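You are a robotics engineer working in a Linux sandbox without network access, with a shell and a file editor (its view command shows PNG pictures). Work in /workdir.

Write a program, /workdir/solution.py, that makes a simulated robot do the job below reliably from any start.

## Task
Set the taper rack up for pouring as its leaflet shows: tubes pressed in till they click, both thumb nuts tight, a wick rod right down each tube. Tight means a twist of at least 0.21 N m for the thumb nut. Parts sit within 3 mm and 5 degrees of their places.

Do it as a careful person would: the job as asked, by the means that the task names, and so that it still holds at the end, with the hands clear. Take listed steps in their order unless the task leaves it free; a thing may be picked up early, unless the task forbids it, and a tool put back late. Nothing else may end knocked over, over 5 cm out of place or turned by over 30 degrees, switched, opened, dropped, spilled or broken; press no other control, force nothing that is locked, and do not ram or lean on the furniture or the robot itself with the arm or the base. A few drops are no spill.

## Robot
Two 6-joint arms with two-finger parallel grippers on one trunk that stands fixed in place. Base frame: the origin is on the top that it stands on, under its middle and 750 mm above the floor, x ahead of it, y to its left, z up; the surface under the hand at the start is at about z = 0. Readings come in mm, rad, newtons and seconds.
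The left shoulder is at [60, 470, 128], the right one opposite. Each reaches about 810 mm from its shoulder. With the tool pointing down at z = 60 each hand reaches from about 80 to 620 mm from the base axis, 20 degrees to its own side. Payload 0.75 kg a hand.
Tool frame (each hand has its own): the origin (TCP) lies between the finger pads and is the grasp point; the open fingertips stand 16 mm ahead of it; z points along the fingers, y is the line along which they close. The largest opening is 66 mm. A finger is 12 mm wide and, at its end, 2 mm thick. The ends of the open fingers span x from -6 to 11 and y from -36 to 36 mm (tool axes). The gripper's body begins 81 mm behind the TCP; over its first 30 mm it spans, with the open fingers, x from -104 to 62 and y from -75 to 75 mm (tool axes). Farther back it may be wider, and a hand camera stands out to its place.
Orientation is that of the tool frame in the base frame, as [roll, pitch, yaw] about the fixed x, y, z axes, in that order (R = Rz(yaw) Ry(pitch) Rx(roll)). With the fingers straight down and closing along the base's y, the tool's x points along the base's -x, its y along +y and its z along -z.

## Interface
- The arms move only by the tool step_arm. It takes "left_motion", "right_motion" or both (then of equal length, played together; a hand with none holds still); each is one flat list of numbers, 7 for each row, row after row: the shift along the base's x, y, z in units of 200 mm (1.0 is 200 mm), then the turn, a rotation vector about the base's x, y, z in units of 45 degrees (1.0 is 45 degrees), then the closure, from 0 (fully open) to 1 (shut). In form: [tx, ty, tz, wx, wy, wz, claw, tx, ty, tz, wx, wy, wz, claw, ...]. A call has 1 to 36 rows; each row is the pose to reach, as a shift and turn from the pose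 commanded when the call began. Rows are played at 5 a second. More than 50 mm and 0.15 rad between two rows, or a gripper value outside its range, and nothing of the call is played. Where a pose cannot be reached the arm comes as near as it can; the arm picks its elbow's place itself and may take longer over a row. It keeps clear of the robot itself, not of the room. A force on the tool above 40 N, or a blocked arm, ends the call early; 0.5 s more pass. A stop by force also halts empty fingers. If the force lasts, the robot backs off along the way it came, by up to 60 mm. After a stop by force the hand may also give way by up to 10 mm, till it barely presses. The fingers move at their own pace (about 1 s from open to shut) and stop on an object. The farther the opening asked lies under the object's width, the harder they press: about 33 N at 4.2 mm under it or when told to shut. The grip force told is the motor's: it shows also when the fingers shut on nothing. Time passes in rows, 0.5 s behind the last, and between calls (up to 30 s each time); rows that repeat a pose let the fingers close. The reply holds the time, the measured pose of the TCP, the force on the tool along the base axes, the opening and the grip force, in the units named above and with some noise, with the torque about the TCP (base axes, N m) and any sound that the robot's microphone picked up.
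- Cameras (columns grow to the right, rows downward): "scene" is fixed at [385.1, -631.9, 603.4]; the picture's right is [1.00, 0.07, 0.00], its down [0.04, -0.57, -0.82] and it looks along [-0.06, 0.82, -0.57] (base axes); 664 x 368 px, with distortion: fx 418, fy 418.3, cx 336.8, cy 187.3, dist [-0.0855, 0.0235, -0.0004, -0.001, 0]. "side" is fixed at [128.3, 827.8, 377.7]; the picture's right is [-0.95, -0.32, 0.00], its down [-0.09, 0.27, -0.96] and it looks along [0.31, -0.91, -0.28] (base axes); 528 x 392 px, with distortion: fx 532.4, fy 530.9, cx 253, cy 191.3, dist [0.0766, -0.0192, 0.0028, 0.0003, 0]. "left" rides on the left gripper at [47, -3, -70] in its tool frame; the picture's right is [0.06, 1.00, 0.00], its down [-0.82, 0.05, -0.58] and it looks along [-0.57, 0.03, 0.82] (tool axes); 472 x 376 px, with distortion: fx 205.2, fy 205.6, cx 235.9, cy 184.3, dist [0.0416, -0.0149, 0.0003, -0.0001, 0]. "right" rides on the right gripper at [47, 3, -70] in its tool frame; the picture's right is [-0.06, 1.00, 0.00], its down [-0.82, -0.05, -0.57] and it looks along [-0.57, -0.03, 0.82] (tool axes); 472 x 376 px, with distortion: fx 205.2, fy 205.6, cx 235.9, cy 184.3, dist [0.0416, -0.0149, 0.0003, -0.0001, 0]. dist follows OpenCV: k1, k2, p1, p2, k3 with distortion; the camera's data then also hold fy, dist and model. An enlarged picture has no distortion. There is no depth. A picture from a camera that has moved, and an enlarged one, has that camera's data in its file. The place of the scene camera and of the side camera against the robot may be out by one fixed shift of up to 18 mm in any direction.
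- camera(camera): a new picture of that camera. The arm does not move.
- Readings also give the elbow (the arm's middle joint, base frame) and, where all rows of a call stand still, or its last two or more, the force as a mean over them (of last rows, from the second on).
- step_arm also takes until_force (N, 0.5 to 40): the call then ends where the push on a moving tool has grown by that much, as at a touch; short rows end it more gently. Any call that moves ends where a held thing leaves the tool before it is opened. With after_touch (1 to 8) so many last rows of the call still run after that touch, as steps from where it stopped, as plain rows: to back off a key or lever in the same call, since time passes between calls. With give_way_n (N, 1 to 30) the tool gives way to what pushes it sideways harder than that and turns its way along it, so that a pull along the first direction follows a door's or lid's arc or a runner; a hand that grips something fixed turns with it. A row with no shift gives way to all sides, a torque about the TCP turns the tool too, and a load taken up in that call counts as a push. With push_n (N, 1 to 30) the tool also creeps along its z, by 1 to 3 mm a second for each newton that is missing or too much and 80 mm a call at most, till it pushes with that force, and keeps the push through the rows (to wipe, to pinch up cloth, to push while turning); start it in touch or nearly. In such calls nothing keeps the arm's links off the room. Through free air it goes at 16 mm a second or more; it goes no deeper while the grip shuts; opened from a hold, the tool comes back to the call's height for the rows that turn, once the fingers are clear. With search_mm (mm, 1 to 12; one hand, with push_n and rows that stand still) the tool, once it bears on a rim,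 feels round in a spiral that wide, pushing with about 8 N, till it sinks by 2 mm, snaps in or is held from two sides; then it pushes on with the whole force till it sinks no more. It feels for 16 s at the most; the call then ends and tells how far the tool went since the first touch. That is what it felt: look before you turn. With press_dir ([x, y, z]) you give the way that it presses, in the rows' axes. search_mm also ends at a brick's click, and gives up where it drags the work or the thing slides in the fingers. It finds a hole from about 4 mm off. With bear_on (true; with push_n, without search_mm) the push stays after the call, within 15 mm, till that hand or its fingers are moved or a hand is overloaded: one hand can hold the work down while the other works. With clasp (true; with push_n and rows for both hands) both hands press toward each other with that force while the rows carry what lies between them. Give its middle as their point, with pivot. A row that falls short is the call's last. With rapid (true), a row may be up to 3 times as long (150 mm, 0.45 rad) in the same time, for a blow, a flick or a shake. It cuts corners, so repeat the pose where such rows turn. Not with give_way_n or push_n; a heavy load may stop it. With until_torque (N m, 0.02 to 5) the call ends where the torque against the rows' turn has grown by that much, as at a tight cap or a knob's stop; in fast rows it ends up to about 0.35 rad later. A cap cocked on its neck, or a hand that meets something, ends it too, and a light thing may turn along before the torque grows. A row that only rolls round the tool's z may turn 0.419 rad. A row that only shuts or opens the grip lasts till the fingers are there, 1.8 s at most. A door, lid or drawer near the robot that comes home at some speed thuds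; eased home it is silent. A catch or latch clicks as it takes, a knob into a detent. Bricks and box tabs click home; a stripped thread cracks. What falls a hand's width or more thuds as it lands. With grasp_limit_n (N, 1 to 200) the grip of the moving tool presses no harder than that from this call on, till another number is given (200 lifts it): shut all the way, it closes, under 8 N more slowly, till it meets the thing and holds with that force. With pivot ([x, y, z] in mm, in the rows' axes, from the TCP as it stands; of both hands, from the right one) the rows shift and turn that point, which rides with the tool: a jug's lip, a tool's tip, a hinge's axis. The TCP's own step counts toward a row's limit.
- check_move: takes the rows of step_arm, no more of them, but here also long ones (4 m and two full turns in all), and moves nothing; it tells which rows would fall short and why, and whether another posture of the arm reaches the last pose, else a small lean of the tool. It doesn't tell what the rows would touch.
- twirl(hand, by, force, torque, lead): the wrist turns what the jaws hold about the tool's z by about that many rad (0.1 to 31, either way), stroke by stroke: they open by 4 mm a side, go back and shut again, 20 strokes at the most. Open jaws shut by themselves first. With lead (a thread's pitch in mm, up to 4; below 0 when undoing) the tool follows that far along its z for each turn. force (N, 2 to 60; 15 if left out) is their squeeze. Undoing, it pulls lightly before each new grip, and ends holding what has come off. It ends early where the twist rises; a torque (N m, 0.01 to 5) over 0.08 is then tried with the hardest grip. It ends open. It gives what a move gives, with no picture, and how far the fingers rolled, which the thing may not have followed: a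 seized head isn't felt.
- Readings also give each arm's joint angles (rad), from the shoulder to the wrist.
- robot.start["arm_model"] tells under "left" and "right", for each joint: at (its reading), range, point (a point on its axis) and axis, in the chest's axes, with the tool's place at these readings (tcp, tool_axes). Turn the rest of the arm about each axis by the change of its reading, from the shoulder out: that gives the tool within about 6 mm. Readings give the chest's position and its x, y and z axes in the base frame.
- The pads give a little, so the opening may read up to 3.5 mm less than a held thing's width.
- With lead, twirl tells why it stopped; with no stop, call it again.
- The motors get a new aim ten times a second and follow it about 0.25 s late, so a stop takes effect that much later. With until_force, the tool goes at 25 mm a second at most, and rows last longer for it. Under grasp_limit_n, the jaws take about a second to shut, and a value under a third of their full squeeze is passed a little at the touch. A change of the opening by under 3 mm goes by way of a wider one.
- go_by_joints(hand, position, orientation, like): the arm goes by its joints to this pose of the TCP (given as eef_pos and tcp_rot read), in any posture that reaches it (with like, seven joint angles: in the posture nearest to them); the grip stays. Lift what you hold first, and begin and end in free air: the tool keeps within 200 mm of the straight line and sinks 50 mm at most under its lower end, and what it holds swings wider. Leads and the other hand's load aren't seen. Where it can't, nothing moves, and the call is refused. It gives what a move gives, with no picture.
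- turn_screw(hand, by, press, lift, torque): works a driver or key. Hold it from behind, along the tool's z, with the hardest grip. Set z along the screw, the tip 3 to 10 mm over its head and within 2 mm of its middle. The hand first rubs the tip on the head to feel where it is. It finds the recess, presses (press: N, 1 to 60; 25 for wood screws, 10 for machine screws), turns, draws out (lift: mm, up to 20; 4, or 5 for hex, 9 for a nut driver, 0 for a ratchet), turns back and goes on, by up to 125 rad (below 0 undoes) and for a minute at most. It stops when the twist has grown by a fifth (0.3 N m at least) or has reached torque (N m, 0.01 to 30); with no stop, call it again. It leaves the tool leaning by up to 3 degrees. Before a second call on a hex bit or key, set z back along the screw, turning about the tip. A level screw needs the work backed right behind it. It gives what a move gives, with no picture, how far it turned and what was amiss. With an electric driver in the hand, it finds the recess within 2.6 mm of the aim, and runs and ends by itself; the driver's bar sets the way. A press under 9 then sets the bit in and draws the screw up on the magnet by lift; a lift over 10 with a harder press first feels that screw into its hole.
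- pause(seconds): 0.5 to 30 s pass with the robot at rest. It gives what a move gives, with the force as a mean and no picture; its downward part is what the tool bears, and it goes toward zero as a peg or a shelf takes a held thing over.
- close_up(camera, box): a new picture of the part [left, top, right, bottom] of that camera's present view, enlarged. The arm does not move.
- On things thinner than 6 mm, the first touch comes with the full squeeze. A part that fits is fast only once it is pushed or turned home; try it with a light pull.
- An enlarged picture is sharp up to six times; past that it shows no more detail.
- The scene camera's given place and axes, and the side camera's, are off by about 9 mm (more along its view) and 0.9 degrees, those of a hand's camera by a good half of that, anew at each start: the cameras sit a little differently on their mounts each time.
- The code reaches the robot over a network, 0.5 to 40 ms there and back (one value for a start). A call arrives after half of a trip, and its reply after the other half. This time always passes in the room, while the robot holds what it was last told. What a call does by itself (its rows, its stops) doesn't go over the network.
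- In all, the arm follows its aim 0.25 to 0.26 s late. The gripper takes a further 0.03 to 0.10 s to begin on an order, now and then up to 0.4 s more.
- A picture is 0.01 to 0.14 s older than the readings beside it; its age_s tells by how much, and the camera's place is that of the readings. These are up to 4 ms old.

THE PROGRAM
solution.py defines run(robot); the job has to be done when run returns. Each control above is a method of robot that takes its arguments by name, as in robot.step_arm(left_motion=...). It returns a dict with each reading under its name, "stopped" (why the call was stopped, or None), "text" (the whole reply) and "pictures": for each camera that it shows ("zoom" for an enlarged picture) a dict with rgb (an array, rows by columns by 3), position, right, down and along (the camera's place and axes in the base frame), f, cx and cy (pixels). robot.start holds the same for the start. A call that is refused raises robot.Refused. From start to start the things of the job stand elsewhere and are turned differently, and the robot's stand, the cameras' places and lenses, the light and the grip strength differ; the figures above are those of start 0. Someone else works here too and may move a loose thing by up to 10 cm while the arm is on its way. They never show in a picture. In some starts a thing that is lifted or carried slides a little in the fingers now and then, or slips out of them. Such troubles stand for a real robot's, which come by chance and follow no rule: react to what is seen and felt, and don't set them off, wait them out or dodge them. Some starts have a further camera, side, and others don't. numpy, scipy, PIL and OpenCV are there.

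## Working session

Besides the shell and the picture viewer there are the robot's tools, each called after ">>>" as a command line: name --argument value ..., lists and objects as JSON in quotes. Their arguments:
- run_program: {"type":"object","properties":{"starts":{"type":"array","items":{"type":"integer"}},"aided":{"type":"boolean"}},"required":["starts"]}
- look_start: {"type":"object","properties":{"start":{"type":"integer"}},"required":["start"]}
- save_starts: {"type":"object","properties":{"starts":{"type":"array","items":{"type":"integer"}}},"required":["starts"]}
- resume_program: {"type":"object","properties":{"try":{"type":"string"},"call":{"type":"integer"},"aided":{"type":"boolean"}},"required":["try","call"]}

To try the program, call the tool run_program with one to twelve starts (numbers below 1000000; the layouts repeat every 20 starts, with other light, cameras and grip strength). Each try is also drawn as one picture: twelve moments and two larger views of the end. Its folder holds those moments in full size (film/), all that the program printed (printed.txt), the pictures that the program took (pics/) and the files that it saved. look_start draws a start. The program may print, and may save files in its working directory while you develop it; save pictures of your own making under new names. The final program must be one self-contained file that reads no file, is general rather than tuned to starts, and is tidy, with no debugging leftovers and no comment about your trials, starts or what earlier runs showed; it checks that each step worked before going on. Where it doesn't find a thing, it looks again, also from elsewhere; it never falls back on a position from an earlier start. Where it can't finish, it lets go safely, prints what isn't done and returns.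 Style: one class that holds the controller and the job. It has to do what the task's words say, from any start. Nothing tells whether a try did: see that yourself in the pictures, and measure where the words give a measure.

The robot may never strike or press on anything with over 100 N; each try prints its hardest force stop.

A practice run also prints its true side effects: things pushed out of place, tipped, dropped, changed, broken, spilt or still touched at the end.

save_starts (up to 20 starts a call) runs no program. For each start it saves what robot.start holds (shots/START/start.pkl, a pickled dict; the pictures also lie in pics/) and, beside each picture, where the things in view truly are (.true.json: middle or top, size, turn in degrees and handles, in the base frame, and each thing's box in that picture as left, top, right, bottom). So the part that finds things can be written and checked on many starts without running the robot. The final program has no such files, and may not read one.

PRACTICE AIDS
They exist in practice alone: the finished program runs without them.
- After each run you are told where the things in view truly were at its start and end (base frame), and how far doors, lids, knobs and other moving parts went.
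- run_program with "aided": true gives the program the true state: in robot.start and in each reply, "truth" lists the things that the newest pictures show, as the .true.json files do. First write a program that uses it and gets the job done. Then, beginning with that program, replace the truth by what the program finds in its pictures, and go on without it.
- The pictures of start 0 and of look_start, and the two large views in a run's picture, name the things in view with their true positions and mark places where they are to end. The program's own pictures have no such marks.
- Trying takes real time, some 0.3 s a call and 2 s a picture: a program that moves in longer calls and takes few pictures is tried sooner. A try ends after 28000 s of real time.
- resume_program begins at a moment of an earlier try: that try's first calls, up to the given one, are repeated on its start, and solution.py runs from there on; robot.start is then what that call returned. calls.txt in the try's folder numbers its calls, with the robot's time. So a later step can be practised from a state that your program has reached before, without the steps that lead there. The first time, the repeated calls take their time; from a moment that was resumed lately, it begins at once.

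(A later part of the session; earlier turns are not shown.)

```bash
cd /workdir && ls && wc -l src/* && cat build.sh && cat src/1*.py src/2*.py
```

```text
E_rack.pkl
E_rods.pkl
E_trough.pkl
E_tubes.pkl
__pycache__
base0.py
build.sh
ck.py
ck_data.py
dev.py
e1.py
f2.py
fing.pkl
geo.py
k2.py
kin.py
last.py
lay.py
lib.py
m3.py
meas.py
mont.py
ns.py
ns2.py
old
p1.py
p2.py
p3.py
pics
rd.sh
reach.py
reg.py
runs
shots
show.py
solution.py
src
start0
summ.py
t1.py
t10.py
t11.py
t2.py
t3.py
t4.py
t5.py
t6.py
t7.py
t8.py
t9.py
vis.py
x_a.py
x_drop.py
x_settle.py
x_tube.py
  188 src/1geo.py
  217 src/2vis.py
  138 src/3shapes.py
  147 src/4find.py
  410 src/5job.py
  281 src/6steps.py
  204 src/7more.py
   39 src/7zrun.py
   77 src/8dev.py
    4 src/9run.py
 1705 total
#!/bin/bash
# usage: build.sh [experiment.py]
cd /workdir
if [ -n "$1" ]; then cat src/[1-7]*.py src/8dev.py "$@" > solution.py; else cat src/[1-7]*.py src/9run.py > solution.py; fi
python3 -m py_compile solution.py && wc -l solution.py
"""Sets up the taper rack: tubes, pouring trough, thumb nuts and wick rods, by hand camera and touch."""
import itertools
from types import SimpleNamespace

import cv2
import numpy as np
from scipy.spatial.transform import Rotation

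UP = np.array([0.0, 0.0, 1.0])
DEG = np.pi / 180


# Rigid poses are 4 x 4 matrices in mm; a twist is a rotation vector followed by a shift.

def turn(vector):
    return cv2.Rodrigues(np.array(vector, float))[0]


def turn_of(matrix):
    return Rotation.from_matrix(matrix).as_rotvec()


def pose(place=(0, 0, 0), axes=np.eye(3)):
    out = np.eye(4)
    out[:3, :3], out[:3, 3] = axes, place
    return out


def pose_of(place, axes):
    """A pose from a place and three rounded axis directions."""
    return pose(place, turn(turn_of(np.array(axes, float).T)))


def flat(x, y, yaw=0.0, z=0.0):
    return pose((x, y, z), turn(UP * yaw))


def along(place, axis):
    """A pose whose z is this direction."""
    return pose(place, turn(UP * heading(axis)) @ turn([0, np.arccos(np.clip(axis[2], -1, 1)), 0]))


def inv(a):
    return pose(-a[:3, :3].T @ a[:3, 3], a[:3, :3].T)


def carry(a, points):
    return np.asarray(points, float) @ a[:3, :3].T + a[:3, 3]


def twisted(twist):
    return pose(twist[3:], turn(twist[:3]))


def twist_of(a):
    return np.r_[turn_of(a[:3, :3]), a[:3, 3]]


def apart(a, b):
    """The turn and shift, in base axes, that bring pose a to pose b."""
    return np.r_[turn_of(b[:3, :3] @ a[:3, :3].T), b[:3, 3] - a[:3, 3]]


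def nudged(a, twist):
    return pose(a[:3, 3] + twist[3:], turn(twist[:3]) @ a[:3, :3])


def raised(a, height):
    return pose(UP * height) @ a


def adjoint(a):
    out = np.kron(np.eye(2), a[:3, :3])
    out[3:, :3] = np.cross(a[:3, 3], a[:3, :3].T).T
    return out


def spread(angles, shifts):
    """Covariance of a twist from standard deviations in degrees and mm."""
    return np.diag(np.r_[np.ones(3) * angles * DEG, np.ones(3) * shifts] ** 2)


def about(point, cov):
    """The covariance of a pose, from that of the same pose taken at one of its points."""
    return adjoint(pose(point)) @ cov @ adjoint(pose(point)).T


def unit(v):
    return v / (np.linalg.norm(v, axis=-1, keepdims=True) + 1e-12)


def wrap(angle, period=2 * np.pi):
    return (angle + period / 2) % period - period / 2


def heading(v):
    return np.arctan2(v[1], v[0])


def tool_axes(azimuth, tilt=0.0):
    """Fingers down, leaning by tilt toward the azimuth, closing along a level line."""
    return turn(UP * azimuth) @ turn([0, -tilt, 0]) @ np.diag([-1.0, 1.0, -1.0])


def lean_of(held):
    """The tilt of the tool at which a part that lies like this in the fingers is upright."""
    return np.arctan2(-held[0, 2], -held[2, 2])


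# The arm: its joints, and how the true joint angles differ from the read ones.

JOINTS, SHOULDER, ELBOW, WRIST, ROLL = [0, 1, 3, 4, 5, 6], 1, 2, 4, 5
FLAW_SPREAD = np.array([0.4, 1.2, 2.0, 2.5, 2.5, 1.5, 0.7, 2.0, 1.5, 1.5]) * DEG


def arm_of(start, hand):
    model, chest = start['arm_model'][hand], pose_of(start['chest position'], start['chest axes'])
    points = carry(chest, model['point'])[JOINTS]
    return SimpleNamespace(hand=hand, rest=np.array(model['at'])[JOINTS], limits=np.array(model['range'])[JOINTS],
                           points=points, shoulder=points[1], tool=chest @ pose_of(model['tcp'], model['tool_axes']),
                           axes=unit(np.array(model['axis'])[JOINTS] @ chest[:3, :3].T))


def forward(arm, angles):
    """The tool's pose and, in columns, the turn and shift that each joint gives it."""
    link, axes, points = np.eye(4), [], []
    for point, axis, change in zip(arm.points, arm.axes, angles - arm.rest):
        axes.append(link[:3, :3] @ axis)
        points.append(carry(link, point))
        swing = turn(axis * change)
        link = link @ pose(point - swing @ point, swing)
    tool = link @ arm.tool
    return tool, np.c_[axes, np.cross(axes, tool[:3, 3] - points)].T


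def flaw_effects(jacobian):
    """Joint errors per flaw: an offset for each joint, and a sag under the arm's weight for four."""
    return np.c_[np.eye(6), np.diag(jacobian[5] / 500)[:, 1:5]]


def dead_band(jacobian):
    """How far friction leaves each joint behind its command; the shoulder's grows with the arm's overhang."""
    return np.array([2.2, 0.032 * abs(jacobian[5, 1]), 6.5, 3.3, 3.5, 1.0]) * 1e-3


def solve(arm, goal, angles):
    """Joint angles for a tool pose, and by how much they miss it."""
    scale = np.array([200, 200, 200, 1, 1, 1])
    for _ in range(40):
        tool, jacobian = forward(arm, angles)
        miss, jacobian = apart(tool, goal) * scale, jacobian * scale[:, None]
        step = np.linalg.solve(jacobian.T @ jacobian + 50 * np.eye(6), jacobian.T @ miss)
        if np.abs(step).max() < 2e-5:
            break
        angles = np.clip(angles + step * min(1, 0.4 / np.abs(step).max()), *(arm.limits + (0.1, -0.1)).T)
    return angles, np.abs(miss).max()


def stretch(arm, goal):
    """Distance from the shoulder to the wrist for a tool pose."""
    return np.linalg.norm(goal[:3, 3] - 200 * goal[:3, 2] - arm.shoulder)


def bearing(arm, point):
    return heading(point - arm.shoulder)


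def reach(arm, points):
    """Level distance from the shoulder to each point."""
    return np.linalg.norm(np.asarray(points)[..., :2] - arm.shoulder[:2], axis=-1)


def leaned(arm, goal, point=(0, 0, 0), most=585):
    """The pose, leaning toward the shoulder about a point of the tool as far as the arm's length requires."""
    pivot = pose(carry(goal, point))
    axis = turn(UP * bearing(arm, pivot[:3, 3])) @ (0, -1, 0)
    for angle in np.arange(0, 60) * DEG:
        there = pivot @ pose(axes=turn(axis * angle)) @ inv(pivot) @ goal
        if stretch(arm, there) < most:
            break
    return there


def posture(arm, goal):
    """Elbow-up joint angles for a tool pose, and by how much they miss it."""
    toward, sense = bearing(arm, goal[:3, 3] - 200 * goal[:3, 2]), np.sign(arm.axes[0, 2])
    roll = wrap(heading(goal[:3, 1]) - np.pi / 2 - toward)
    return solve(arm, goal, np.array([toward * sense, 0.2, 1.4, 0, 1.4, -roll * sense]))


# A shape is a list of edges that show in pictures and a list of solids that hide edges.

def line(a, b, step=6.0):
    a, b = np.array(a, float), np.array(b, float)
    count = max(2, int(np.linalg.norm(b - a) / step))
    return 'fixed', a + np.outer((np.arange(count) + 0.5) / count, b - a), np.tile(unit(b - a), (count, 1))


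def ring(x, y, z, radius, count=24):
    angle = np.arange(count) * 2 * np.pi / count
    cos, sin = np.cos(angle), np.sin(angle)
    return 'fixed', np.c_[x + radius * cos, y + radius * sin, z + 0 * cos], np.c_[-sin, cos, 0 * cos]


def flanks(x, y, low, high, radius, step=5.0):
    count = max(2, int((high - low) / step))
    return 'flanks', np.array([x, y]), radius, low + (high - low) * (np.arange(count) + 0.5) / count


def frame(half_x, half_y, z, step=6.0):
    corners = [(half_x, half_y, z), (-half_x, half_y, z), (-half_x, -half_y, z), (half_x, -half_y, z)]
    return [line(corners[i - 1], corners[i], step) for i in range(4)]


def slab(half_x, half_y, low, high, step=6.0):
    uprights = [line((i * half_x, j * half_y, low), (i * half_x, j * half_y, high), step)
                for i in (-1, 1) for j in (-1, 1)]
    return frame(half_x, half_y, low, step) + frame(half_x, half_y, high, step) + uprights


def box(low, high):
    return 'box', np.array(low, float), np.array(high, float)


def drum(x, y, low, high, radius):
    return 'drum', np.array([x, y, low], float), np.array([radius, radius, high], float)


def edge_points(edges, eye):
    """Points and tangents of the edges as they lie for a camera at eye, and the edge of each."""
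    points, tangents = [], []
    for edge in edges:
        if edge[0] == 'fixed':
            points.append(edge[1])
            tangents.append(edge[2])
            continue
        _, middle, radius, heights = edge
        toward = eye[:2] - middle
        half = np.arccos(min(1.0, radius / (np.linalg.norm(toward) + 1e-9)))
        angle = np.repeat(heading(toward) + np.array([half, -half]), len(heights))
        points.append(np.c_[middle + radius * np.c_[np.cos(angle), np.sin(angle)], np.tile(heights, 2)])
        tangents.append(np.outer(np.repeat([1, -1], len(heights)), UP))
    return np.vstack(points), np.vstack(tangents), np.repeat(np.arange(len(points)), [len(p) for p in points])


def hidden(points, eye, solids, grow=-0.4):
    """Which points lie behind one of the solids, seen from eye."""
    ray, out = eye - points, np.zeros(len(points), bool)
    with np.errstate(all='ignore'):
        for kind, low, high in solids:
            one, two = (low - grow - points) / ray, (high + grow - points) / ray
            enter, leave = np.minimum(one, two), np.maximum(one, two)
            if kind == 'drum':
                off, run = points[:, :2] - low[:2], ray[:, :2]
                a, b = (run * run).sum(1), (off * run).sum(1)
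                root = np.sqrt(b * b - a * ((off * off).sum(1) - (high[0] + grow) ** 2))
                enter[:, :2], leave[:, :2] = ((-b - root) / a)[:, None], ((root - b) / a)[:, None]
            enter, leave = enter.max(1), leave.min(1)
            out |= (enter < leave) & (leave > 0) & (enter < 1)
    return out


# A shot is one picture with its lens data and the mask of the fingers.

def pixels(shot, points):
    depth = np.maximum(points[..., 2], 1.0)
    x, y = points[..., 0] / depth, points[..., 1] / depth
    if 'dist' in shot:
        k1, k2, p1, p2 = (float(k) for k in shot['dist'][:4])
        square = np.minimum(x * x + y * y, 2.5)
        gain = 1 + square * (k1 + square * k2)
        x, y = (x * gain + 2 * p1 * x * y + p2 * (square + 2 * x * x),
                y * gain + 2 * p2 * x * y + p1 * (square + 2 * y * y))
    return np.stack([shot['f'] * x + shot['cx'], shot.get('fy', shot['f']) * y + shot['cy']], -1)


def in_view(shot, points, margin=4):
    spots = pixels(shot, points)
    height, width = shot['mask'].shape
    inside = (points[:, 2] > 10) & (spots > margin).all(1) & (spots < (width - 1 - margin, height - 1 - margin)).all(1)
    inside[inside] = ~shot['mask'][spots[inside, 1].astype(int), spots[inside, 0].astype(int)]
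    return inside


def normals_of(shot, points, tangents):
    return unit(pixels(shot, points + 0.1 * tangents) - pixels(shot, points))[:, ::-1] * (1, -1)


def visible_edges(shape, seen, blockers=()):
    """Edge points, tangents and edge numbers of a shape at pose seen (camera axes) that nothing hides."""
    eye = inv(seen)[:3, 3]
    points, tangents, number = edge_points(shape[0], eye)
    keep = ~hidden(points, eye, shape[1])
    for solids, where, grow in blockers:
        keep &= ~hidden(carry(inv(where) @ seen, points), inv(where)[:3, 3], solids, grow)
    return points[keep], tangents[keep], number[keep]


def nearest_edges(shot, spots, normals, span):
    """Offset along each normal to the likeliest picture edge, and that edge's contrast."""
    steps = np.arange(-np.ceil(span) - 1, np.ceil(span) + 1.1, 0.5)
    along = normals[:, ::-1] * (1, -1)
    profile = 0
    for side in (-1.2, 0, 1.2):
        at = ((spots + side * along)[:, None] + steps[None, :, None] * normals[:, None]).astype(np.float32)
        profile = profile + cv2.remap(shot['image'], at, None, cv2.INTER_CUBIC, borderMode=cv2.BORDER_REPLICATE) / 3
    slope = np.linalg.norm(profile[:, 2:] - profile[:, :-2], axis=2)
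    contrast = slope[:, 1:-1] / (profile[:, 2:-2].mean(2) + 40)
    steps = steps[2:-2]
    peak = (slope[:, 1:-1] >= slope[:, 2:]) & (slope[:, 1:-1] > slope[:, :-2])
    best = (peak * contrast / (contrast + 0.1) * np.exp(-(steps / span) ** 2)).argmax(1)
    row = np.arange(len(spots))
    a, b, c = (slope[row, best + k] for k in range(3))
    offset = steps[best] + np.clip(0.25 * (a - c) / np.minimum(a - 2 * b + c, -1e-6), -0.5, 0.5)
    return offset, (contrast * peak)[row, best]


def edge_field(shot, blur):
    """Strength of sharp picture edges in eight directions, blurred, with a border of zeros."""
    if 'field' not in shot:
        image = cv2.GaussianBlur(np.log(shot['image'] + 20), (0, 0), 0.7)
        dx, dy = cv2.Sobel(image, -1, 1, 0) / 8, cv2.Sobel(image, -1, 0, 1) / 8
        xx, xy, yy = (dx * dx).sum(2), (dx * dy).sum(2), (dy * dy).sum(2)
        across = [np.sqrt(np.abs(xx * np.cos(a) ** 2 + xy * np.sin(2 * a) + yy * np.sin(a) ** 2), dtype=np.float32)
                  for a in np.arange(8) * np.pi / 8]
        layers = np.maximum(np.stack([across[k] - across[k - 4] for k in range(8)], -1), 0)
        layers = np.maximum(layers - cv2.GaussianBlur(layers, (0, 0), 2), 0)
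        shot['field'] = {0: layers / (layers + 0.015) * ~shot['mask'][..., None]}
    if blur not in shot['field']:
        soft = cv2.GaussianBlur(shot['field'][0], (0, 0), blur) * np.sqrt(blur)
        shot['field'][blur] = np.pad(soft, ((1, 1), (1, 1), (0, 0)))
    return shot['field'][blur]


def search(shape, seen, cov, shot, blockers, rng, count=1500):
    """Annealed particle search round the expected pose; returns a few good, distinct poses."""
    points, tangents, _ = visible_edges(shape, seen, blockers)
    keep = carry(seen, points)[:, 2] > 20
    keep[keep] = (np.abs(pixels(shot, carry(seen, points[keep])) - (shot['cx'], shot['cy'])) < 320).all(1)
    if keep.sum() < 10:
        return [seen]
    keep = rng.permutation(np.nonzero(keep)[0])[:160]
    points, tangents = points[keep], tangents[keep]
    normals = normals_of(shot, carry(seen, points), tangents @ seen[:3, :3].T)
    layer = np.round(heading(normals.T) * 8 / np.pi).astype(int) % 8
    root, last = np.linalg.cholesky(cov), np.array(shot['mask'].shape[::-1]) + 1

    def merit(draws, blur):
        twists = draws @ root.T
        axes = (seen[:3, :3] @ Rotation.from_rotvec(twists[:, :3]).as_matrix()).astype(np.float32)
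        moved = points.astype(np.float32) @ axes.transpose(0, 2, 1)
        moved += carry(seen, twists[:, 3:]).astype(np.float32)[:, None]
        at = np.clip((pixels(shot, moved) + 1.5).astype(int), 0, last)
        return edge_field(shot, blur)[at[..., 1], at[..., 0], layer].mean(1) - 0.002 * (draws ** 2).sum(1)

    draws = rng.normal(size=(3 * count, 6))
    for blur in (5, 5, 3, 3, 2, 2, 1, 1):
        elite = draws[np.argsort(-merit(draws, blur))[:count // 15]]
        one, two, three = (elite[rng.integers(len(elite), size=count)] for _ in range(3))
        draws = np.vstack([elite, one + rng.uniform(0, 0.6, (count, 1)) * (two - three)
                           + rng.normal(size=(count, 6)) * 0.01 * blur])
    found = []
    for draw in draws[np.argsort(-merit(draws, 1))[:count // 10]]:
        there = seen @ twisted(root @ draw)
        spots = pixels(shot, carry(there, points))
        if len(found) < 4 and all(np.linalg.norm(spots - other, axis=1).mean() > 2 for _, other in found):
            found.append((there, spots))
    return [there for there, _ in found]


def refine(shape, seen, prior, cov, shots, blockers=(), spans=(4, 2.5, 1.5, 1.5)):
    """Fits a shape's edges to the shots. Returns its pose, the share of edges found and their information."""
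    stiffness, share, information = np.linalg.inv(cov), 0.0, np.zeros((6, 6))
    for span in spans:
        points, tangents, _ = visible_edges(shape, seen, blockers)
        matches, total = [], 0
        for shot in shots:
            keep = np.nonzero(in_view(shot, carry(seen, points)))[0]
            if len(keep) == 0:
                continue
            there, slack = carry(seen, points[keep]), np.sqrt(shot['zoom'])
            spots, normals = pixels(shot, there), normals_of(shot, there, tangents[keep] @ seen[:3, :3].T)
            offset, contrast = nearest_edges(shot, spots, normals, span * slack)
            good = contrast > 0.02
            total += len(keep)
            matches.append((shot, points[keep][good], (spots + offset[:, None] * normals)[good],
                            normals[good] / slack, contrast[good] / (contrast[good] + 0.04)))
        if sum(len(match[1]) for match in matches) < 12:
            return seen, 0.0, np.zeros((6, 6))
        for _ in range(3):
            rows, misses = [], []
            for shot, own, goal, normals, _ in matches:
                there = carry(seen, own)
                spots = pixels(shot, there)
                slope = np.stack([((pixels(shot, there + 0.01 * axis) - spots) * normals).sum(1) * 100
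                                  for axis in seen[:3, :3].T], 1)
                rows.append(np.c_[np.cross(own, slope), slope])
                misses.append(((goal - spots) * normals).sum(1))
            rows, misses = np.vstack(rows), np.concatenate(misses)
            weight = np.concatenate([match[4] for match in matches]) / (1 + (misses / (0.45 * span)) ** 2) ** 2
            information = (rows.T * weight) @ rows
            pull = (rows.T * weight) @ misses - stiffness @ twist_of(inv(prior) @ seen)
            seen = seen @ twisted(np.linalg.solve(information + stiffness, pull))
        share = np.exp(-(misses / 0.8) ** 2).sum() / total
    return seen, share, information
```

```bash
cd /workdir && cat src/3*.py src/4*.py
```

```text
# The parts, each in its own frame: z up, from the table for things that stand, from the top for tubes and rods.

HOLES, POSTS, SLOTS = (-60, -20, 20, 60), (-115, 115), ((-28, -28), (-28, 28), (28, 28), (28, -28))
BASE_TOP, SHOULDER_TOP, TUBE_TOP, STUD_TOP = 20.0, 98.0, 105.2, 118.0
PLATE_TOP, ROD_TOP, TUBE_LENGTH, ROD_LENGTH, PITCH = 106.0, 138.0, 96.0, 126.0, 1.25


def finger_shape(gap):
    edges = []
    for side in (-1, 1):
        outer, near, far = np.array([[8.28, gap / 2 + 1.61, 16], [8.28, gap / 2, 16], [-1.65, gap / 2, 16]])
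        corners = np.array([outer + (7.8, 18, -40), outer, near, far, far + (-23.7, 6.6, -65)]) * (1, side, 1)
        edges += [line(corners[0], corners[1], 2), line(corners[2], corners[3], 1.5), line(corners[3], corners[4], 2.5)]
    return edges, []


def finger_mask(shot, mount, gap):
    hull = np.array([[8.3, 1.6, 16], [8.3, 0, 16], [-1.7, 0, 16], [-27, 7, -55], [18, 26, -35], [24, 40, -45],
                     [10, 70, -70], [-27, 50, -80], [-27, 7, -80]]) + (0, gap / 2, 0)
    mask, lens = np.zeros(shot['rgb'].shape[:2], np.uint8), {key: shot[key] for key in ('f', 'cx', 'cy')}
    for side in (-1, 1):
        corners = carry(inv(mount), hull * (1, side, 1))
        corners[:, 2] = np.maximum(corners[:, 2], 5)
        cv2.fillConvexPoly(mask, cv2.convexHull(np.round(pixels(lens, corners)).astype(np.int32)), 1)
    return cv2.dilate(mask, np.ones((7, 7))) > 0


def rack_shape():
    edges = frame(135, 30, 2) + frame(134.8, 29.9, 19.6) + [ring(x, 0, 19.85, 8.05) for x in HOLES]
    solids = [box((-134.3, -29.3, 2), (134.3, 29.3, 19.6))]
    for x in POSTS:
        edges += [flanks(x, 0, 24, 96, 7.9), ring(x, 0, 19.9, 7.9, 16), ring(x, 0, 97.8, 7.9),
                  flanks(x, 0, 100, 116, 3.9, 3), ring(x, 0, STUD_TOP, 2.9, 12)]
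        solids += [drum(x, 0, BASE_TOP, 97.8, 7.9), drum(x, 0, SHOULDER_TOP, 116.5, 3.9)]
    return edges, solids


def trough_shape():
    def rim(half_x, half_y, z):
        return ([line((i * half_x, -20, z), (i * half_x, 20, z)) for i in (-1, 1)]
                + [line((-72, j * half_y, z), (72, j * half_y, z)) for j in (-1, 1)])

    edges = frame(130, 24.8, 0) + rim(78.7, 24.8, 19.6) + rim(76.3, 22.35, 19.6) + rim(76.3, 22.35, 7.6)
    edges += rim(78.7, 24.8, 7.6)[:2] + [ring(x, 0, 7.6, 12) for x in HOLES] + [ring(x, 0, 7.6, 4.8) for x in POSTS]
    solids = [box((-130, -24.8, 0), (130, 24.8, 7.6))]
    for i in (-1, 1):
        edges += [line((i * 130, -24.8, 7.6), (i * 130, 24.8, 7.6))]
        edges += [line((i * 130, j * 24.8, 7.6), (i * 80, j * 24.8, 7.6)) for j in (-1, 1)]
        solids += [box((-78.7, i * 23.6 - 1.25, 0), (78.7, i * 23.6 + 1.25, 19.6)),
                   box((i * 77.5 - 1.25, -24.8, 0), (i * 77.5 + 1.25, 24.8, 19.6))]
    return edges, solids


def block_shape(height):
    return slab(50, 50, 0, height, 4), [box((-50, -50, 0), (50, 50, height))]


def tube_shape():
    edges = [flanks(0, 0, -84, -2, 10.95, 4), ring(0, 0, 0, 8.5), ring(0, 0, -0.5, 10.8), ring(0, 0, -85, 10.9),
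             flanks(0, 0, -94, -86, 7.3, 2), ring(0, 0, -TUBE_LENGTH, 5.5, 16)]
    return edges, [drum(0, 0, -85, 0, 10.95), drum(0, 0, -TUBE_LENGTH, -85, 6.5)]


def rod_shape():
    edges = [flanks(0, 0, -16, -2, 5.9, 1.5), ring(0, 0, 0, 4.5), ring(0, 0, -1.7, 5.9), ring(0, 0, -17.6, 5.9),
             flanks(0, 0, -30, -19, 1.5, 3), flanks(0, 0, -123, -52, 1.5, 5)]
    return edges, [drum(0, 0, -17.6, -1.7, 5.9), drum(0, 0, -48, -31, 7), drum(0, 0, -ROD_LENGTH, -18, 1.5)]


def nut_shape():
    edges = [ring(0, 0, 16, 13.05, 36), ring(0, 0, 16, 4.3), ring(0, 0, 4.65, 13.55, 36), flanks(0, 0, 5, 15, 13.55, 2),
             ring(0, 0, 0, 8), ring(0, 0, 0, 4.3), flanks(0, 0, 0, 4.6, 8, 2)]
    return edges, [drum(0, 0, 4.65, 15.3, 13.45), drum(0, 0, 0, 4.65, 8)]


def round_part(name, shape, width, profile, skin, holds, **more):
    """profile: (z, radius) from the part's top to its tip; skin: (y, z) of spots that show its colour;
    holds: heights at which it can be gripped, the usual one first."""
    return SimpleNamespace(name=name, shape=shape, width=width, profile=np.array(profile, float), holds=holds,
                           tip=UP * profile[-1][0], middle=UP * (profile[0][0] + profile[-1][0]) / 2,
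                           skin=np.array([(0, side * y, z) for y, z in skin for side in (-1, 1)], float), **more)


# For tubes and rods also: the height of the top when let go in the rack, the room needed above that, the arm's
# longest stretch there, the tool's tilts in degrees, and the jaws' opening in the block and in the rack.
TUBE = round_part('tube', tube_shape(), 22, [(0, 11), (-85, 11), (-86, 7), (-TUBE_LENGTH, 6)],
                  [(5, -45), (5, -15), (5, -75)], (-15, -26, -42, -58, -74),
                  level=TUBE_TOP, headroom=30, most=580, tilts=range(0, 56, 5), gaps=(40, 30))
ROD = round_part('rod', rod_shape(), 12, [(0, 6), (-50, 6), (-ROD_LENGTH, 1.5)],
                 [(2, -9), (2, -4), (2, -14), (3, -36), (3, -41)], (-9,),
                 level=163.0, headroom=65, most=610, tilts=range(15, 56, 5), gaps=(26, 26))
NUT = round_part('nut', nut_shape(), 27.8, [(16, 13.5), (4.7, 13.5), (4.6, 8), (0, 8)], [(9, 10)], (10.3,))
TROUGH = SimpleNamespace(name='trough', shape=trough_shape(), width=49.6, tip=0 * UP)


def joined(shape, part, place, with_edges=True):
    """A shape with a part added at a place."""
    place = np.array(place, float)
    edges = [(edge[0], edge[1] + place, edge[2]) if edge[0] == 'fixed'
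             else (edge[0], edge[1] + place[:2], edge[2], edge[3] + place[2]) for edge in part[0] if with_edges]
    solids = [(kind, low + place, high + (place if kind == 'box' else UP * place)) for kind, low, high in part[1]]
    return shape[0] + edges, shape[1] + solids


def surface(solids):
    """Points on the solids, dense enough to test the hand against."""
    points = []
    for kind, low, high in solids:
        if kind == 'drum':
            points += [ring(*low[:2], z, high[0], 12)[1] for z in np.arange(high[2], low[2], -12)]
        else:
            x, y = np.meshgrid(*(np.linspace(a, b, int((b - a) / 8) + 2) for a, b in zip(low[:2], high[:2])))
            points.append(np.c_[x.ravel(), y.ravel(), np.full(x.size, high[2])])
    return np.vstack(points)


def clearance(tool, gap, points):
    """Least distance from the gripper at this pose to the points; below zero where one lies inside it."""
    x, y, z = carry(inv(tool), points).T
    back, y = 16 - z, np.abs(y)
    finger = [np.maximum(x - 9 - 0.2 * back, -0.94 * (x + 3 + 0.37 * back)),
              np.maximum(0.9 * (y - gap / 2 - 2 - 0.5 * back), gap / 2 - y), np.maximum(-back, back - 97)]
    body = [np.abs(x + 21) - 83, y - 75, z + 81]
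    camera = [np.abs(x - 52) - 22, y - 25, z + 56]
    sides = np.array([finger, body, camera])
    return (np.linalg.norm(np.maximum(sides, 0), axis=1) + np.minimum(sides.max(1), 0)).min(initial=99)


def hand_corners(tool):
    """The corners of the gripper's body and of its camera."""
    return carry(tool, [(-104, -75, -81), (-104, 75, -81), (62, -75, -81), (62, 75, -81), (74, 0, -56)])


def footprint_gap(thing, where, points):
    """Level distance from a thing's outline to each point."""
    return np.linalg.norm(np.maximum(np.abs(carry(inv(where), points)[:, :2]) - thing.size[:2], 0), axis=1)


# First sight of a thing: a patch of its colour and size in a top view of the table.

def likeness(name, colours):
    """How much colours, relative to the table's, look like the thing's."""
    red, green, blue = np.moveaxis(colours, -1, 0)
    light = (red + green + blue) / 3 + 0.02
    reddish, warm = np.clip((red - green) / light * 4 - 1.4, 0, 1), (red - blue) / light * 6
    greenish = np.clip((green - np.maximum(red, blue)) / light * 6 - 0.6, 0, 1)
    woody = np.clip(warm - 0.6, 0, 1) * (1 - reddish)
    return {'trough': reddish, 'rod': greenish, 'rack': np.clip((0.65 - light) * 5, 0, 1) * np.clip(2 - warm, 0, 1),
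            'tube': np.clip((light - 0.45) * 5, 0, 1) * np.clip(2.4 - warm, 0, 1) * (1 - greenish),
            'nut': np.maximum(woody, np.clip((light - 1.15) * 5, 0, 1))}.get(name, woody)


def patch_scores(top, shown, cell, thing):
    """How well a rectangle of the thing's colour fits at each cell, and at which yaw."""
    like = (likeness(thing.name, top / np.median(top[shown], 0)) * shown).astype(np.float32)
    half_x, half_y, _ = thing.size
    span = int(np.hypot(half_x + 20, half_y + 20) / cell)
    u, v = np.meshgrid(*2 * [np.arange(-span, span + 1) * cell])
    yaws, scores = np.arange(0, thing.period, 6 * DEG), []
    for yaw in yaws:
        cos, sin = np.cos(yaw), np.sin(yaw)
        out = np.maximum(np.abs(u * cos + v * sin) - half_x, np.abs(v * cos - u * sin) - half_y)
        inner, outer = out < 0, (out > 5) & (out < 18)
        scores.append(cv2.filter2D(like, -1, inner / inner.sum() - outer / outer.sum(), borderType=cv2.BORDER_CONSTANT))
    return np.max(scores, 0), yaws[np.argmax(scores, 0)]


def disc_scores(top, shown, cell):
    """How well an even, brassy or glaring disc with a dark hole, on bare table, fits at each cell."""
    colour = np.log(top + 10)
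    face, round_it = (np.array([np.roll(colour, np.round(at[:2] / cell).astype(int), (0, 1))
                                for at in ring(0, 0, 0, radius, 12)[1]]) for radius in (9, 26))
    middle, ground = face.mean(0), np.median(round_it, 0)
    contrast = np.linalg.norm(ground - middle, axis=2)
    uneven = sum(np.sort(np.linalg.norm(a - b, axis=3), 0)[8] for a, b in ((face, middle), (round_it, ground)))
    cast = ground - np.median(colour[shown], 0)
    strange = 2 * np.ptp(cast, axis=2) + np.abs(cast.mean(2)) / 2
    hole, tint = (middle - colour).mean(2), (middle - ground) @ (0.6, 0.5, -1)
    score = np.clip(hole * 4, 0, 1) * np.clip(tint * 10 + 0.8, 0, 1) * contrast / (contrast + 2 * uneven + 0.05)
    return score * shown / (1 + strange ** 2), 0 * score


def sightings(shot, camera, thing):
    """Likely places of a thing in a shot, as (score, x, y, yaw)."""
    cell, found = 2 if thing.name == 'nut' else 4, []
    x, y = np.meshgrid(np.arange(20, 560, cell), np.arange(-400, 540, cell))
    points = carry(inv(camera), np.c_[x.ravel(), y.ravel(), np.full(x.size, thing.size[2])])
    shown = in_view(shot, points, 1).reshape(x.shape)
    if shown.mean() < 0.01:
        return found
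    top = cv2.remap(shot['image'], pixels(shot, points).reshape(*x.shape, 2).astype(np.float32), None, cv2.INTER_LINEAR)
    score, yaw = disc_scores(top, shown, cell) if thing.name == 'nut' else patch_scores(top, shown, cell, thing)
    while score.max() > 0.2 and len(found) < 4:
        at = np.unravel_index(score.argmax(), score.shape)
        found.append((score[at], x[at], y[at], yaw[at]))
        score[np.hypot(x - x[at], y - y[at]) < sum(thing.size[:2])] = 0
    return found


# A part that has fallen: a search, in shots from two sides, among the ways in which it can rest on what is known.

def height_under(points, bodies):
    """The top of the known solids at each point's x and y; bodies are pairs of solids and their pose."""
    heights = np.zeros(points.shape[:-1])
    for solids, where in bodies:
        own = carry(inv(where), points)[..., :2]
        for kind, low, high in solids:
            inside = (((own - low[:2]) ** 2).sum(-1) < (high[0] - 1) ** 2 if kind == 'drum'
                      else ((own > low[:2] + 1) & (own < high[:2] - 1)).all(-1))
            heights = np.maximum(heights, inside * high[2])
    return heights


def colour_at(shot, name, points):
    """The likeness to a thing of what a shot shows at points of the base frame; nan where they are out of view."""
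    if name not in shot:
        like = likeness(name, shot['image'] / np.median(shot['image'][~shot['mask']], 0))
        shot[name] = np.pad(np.where(shot['mask'], np.nan, like), 1, constant_values=np.nan)
    at = np.clip((pixels(shot, carry(inv(shot['camera']), points)) + 1.5).astype(int), 0, np.array(shot[name].shape[::-1]) - 1)
    return shot[name][at[..., 1], at[..., 0]]


def shows_colour(shot, part, where):
    return np.nan_to_num(colour_at(shot, part.name, carry(where, part.skin[:6]))).mean() > 0.4


def resemblance(part, places, axes, shot, blur):
    """How well a shot shows the part with its origin at these places and its z along these axes."""
    sight = unit(shot['camera'][:3, 3] - places - axes * part.middle[2])
    rise = (sight * axes).sum(1)
    facing = unit(sight - rise[:, None] * axes)
    frames = np.stack([facing, np.cross(axes, facing), axes], 1)
    outlines = []
    for angle in np.arange(-80, 81, 20) * DEG:
        eye = part.middle + 250 * np.array([np.cos(angle), 0, np.sin(angle)])
        points, tangents, _ = visible_edges(part.shape, pose(-eye))
        keep = np.linspace(0, len(points) - 1, 20 + 60 // blur).astype(int)
        outlines.append([points[keep], points[keep] + tangents[keep]])
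    outlines = np.array(outlines)[np.clip(np.round(np.arcsin(rise * 0.999) / (20 * DEG)).astype(int) + 4, 0, 8)]
    spots = pixels(shot, carry(inv(shot['camera']), outlines @ frames[:, None] + places[:, None, None]))
    layer = np.round(heading((spots[:, 1] - spots[:, 0]).T).T * 8 / np.pi + 4).astype(int) % 8
    at = np.clip((spots[:, 0] + 1.5).astype(int), 0, np.array(shot['mask'].shape[::-1]) + 1)
    colour = np.nan_to_num(colour_at(shot, part.name, part.skin @ frames + places[:, None])).mean(1)
    return edge_field(shot, blur)[at[..., 1], at[..., 0], layer].mean(1) * (0.15 + 0.85 * colour)


def resting_poses(part, shots, bodies, centre, radius, rng, count=20000):
    """The likeliest poses of a fallen part within a radius of a point, as (score, pose), best first."""
    anchor, levels = part.skin[0, 2], np.linspace(*part.profile[[-1, 0], 0], 16)
    heights, radii = levels - anchor, np.interp(levels, *part.profile[::-1].T)

    def rate(draws, blur):
        axes = unit(draws[:, 3:])
        core, lean = draws[:, None, :3] + heights[:, None] * axes[:, None], np.hypot(axes[:, 0], axes[:, 1])
        gaps = core[..., 2] - np.outer(lean, radii) - height_under(core, bodies)
        places = draws[:, :3] - anchor * axes + np.outer(draws[:, 2] - gaps.min(1), UP)
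        unpropped = np.minimum(np.abs(gaps[:, :9].min(1) - gaps[:, 9:].min(1)) / 12, np.minimum(lean * 8, 1))
        score = np.mean([resemblance(part, places, axes, shot, blur) for shot in shots], 0)
        absurd = (axes[:, 2] < -0.85) & (part is not NUT) | (gaps.min(1) < -119)
        return score * (1 - 0.2 * unpropped - absurd) * (1 - (draws[:, 2] / 25) ** 2), places, axes

    points = rng.uniform((-radius, -radius, 4), (radius, radius, 130), (20 * count, 3)) + (*centre[:2], 0)
    odds = np.prod([np.nan_to_num(colour_at(shot, part.name, points), nan=0.1) for shot in shots], 0) + 1e-9
    draws = np.c_[rng.choice(points, count, p=odds / odds.sum()) * (1, 1, 0), rng.normal(size=(count, 3))]
    draws[:, 5] *= rng.choice([0, 0.3, 1, 3], count)
    draws = draws[np.argsort(-rate(draws, 3)[0])[:200]]
    for blur, step in ((3, 4), (3, 4), (3, 3), (2, 3), (2, 2), (2, 2), (1, 1), (1, 1), (1, 0.6), (1, 0.4)):
        draws[:, 3:] = unit(draws[:, 3:])
        shakes = rng.normal(size=(16, len(draws), 6)) * rng.uniform(0, step, (16, len(draws), 1))
        shakes[..., 3:] *= 1.5 / np.ptp(heights)
        shakes[..., :2] += rng.normal(size=(16, len(draws), 1)) * draws[:, 3:5] * step
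        shakes[0] = 0
        score, places, axes = rate((draws + shakes).reshape(-1, 6), blur)
        best = score.reshape(16, -1).argmax(0) * len(draws) + np.arange(len(draws))
        best = best[np.argsort(-score[best])[:len(draws) * 7 // 8]]
        draws = (draws + shakes).reshape(-1, 6)[best]
    found = []
    for k in best:
        where = along(places[k], axes[k])
        if all(np.abs(carry(where, part.skin[:, 2:] * UP) - carry(other, part.skin[:, 2:] * UP)).max() > 15
               or axes[k] @ other[:3, 2] < 0 for _, other in found):
            found.append((score[k], where))
    return found
```

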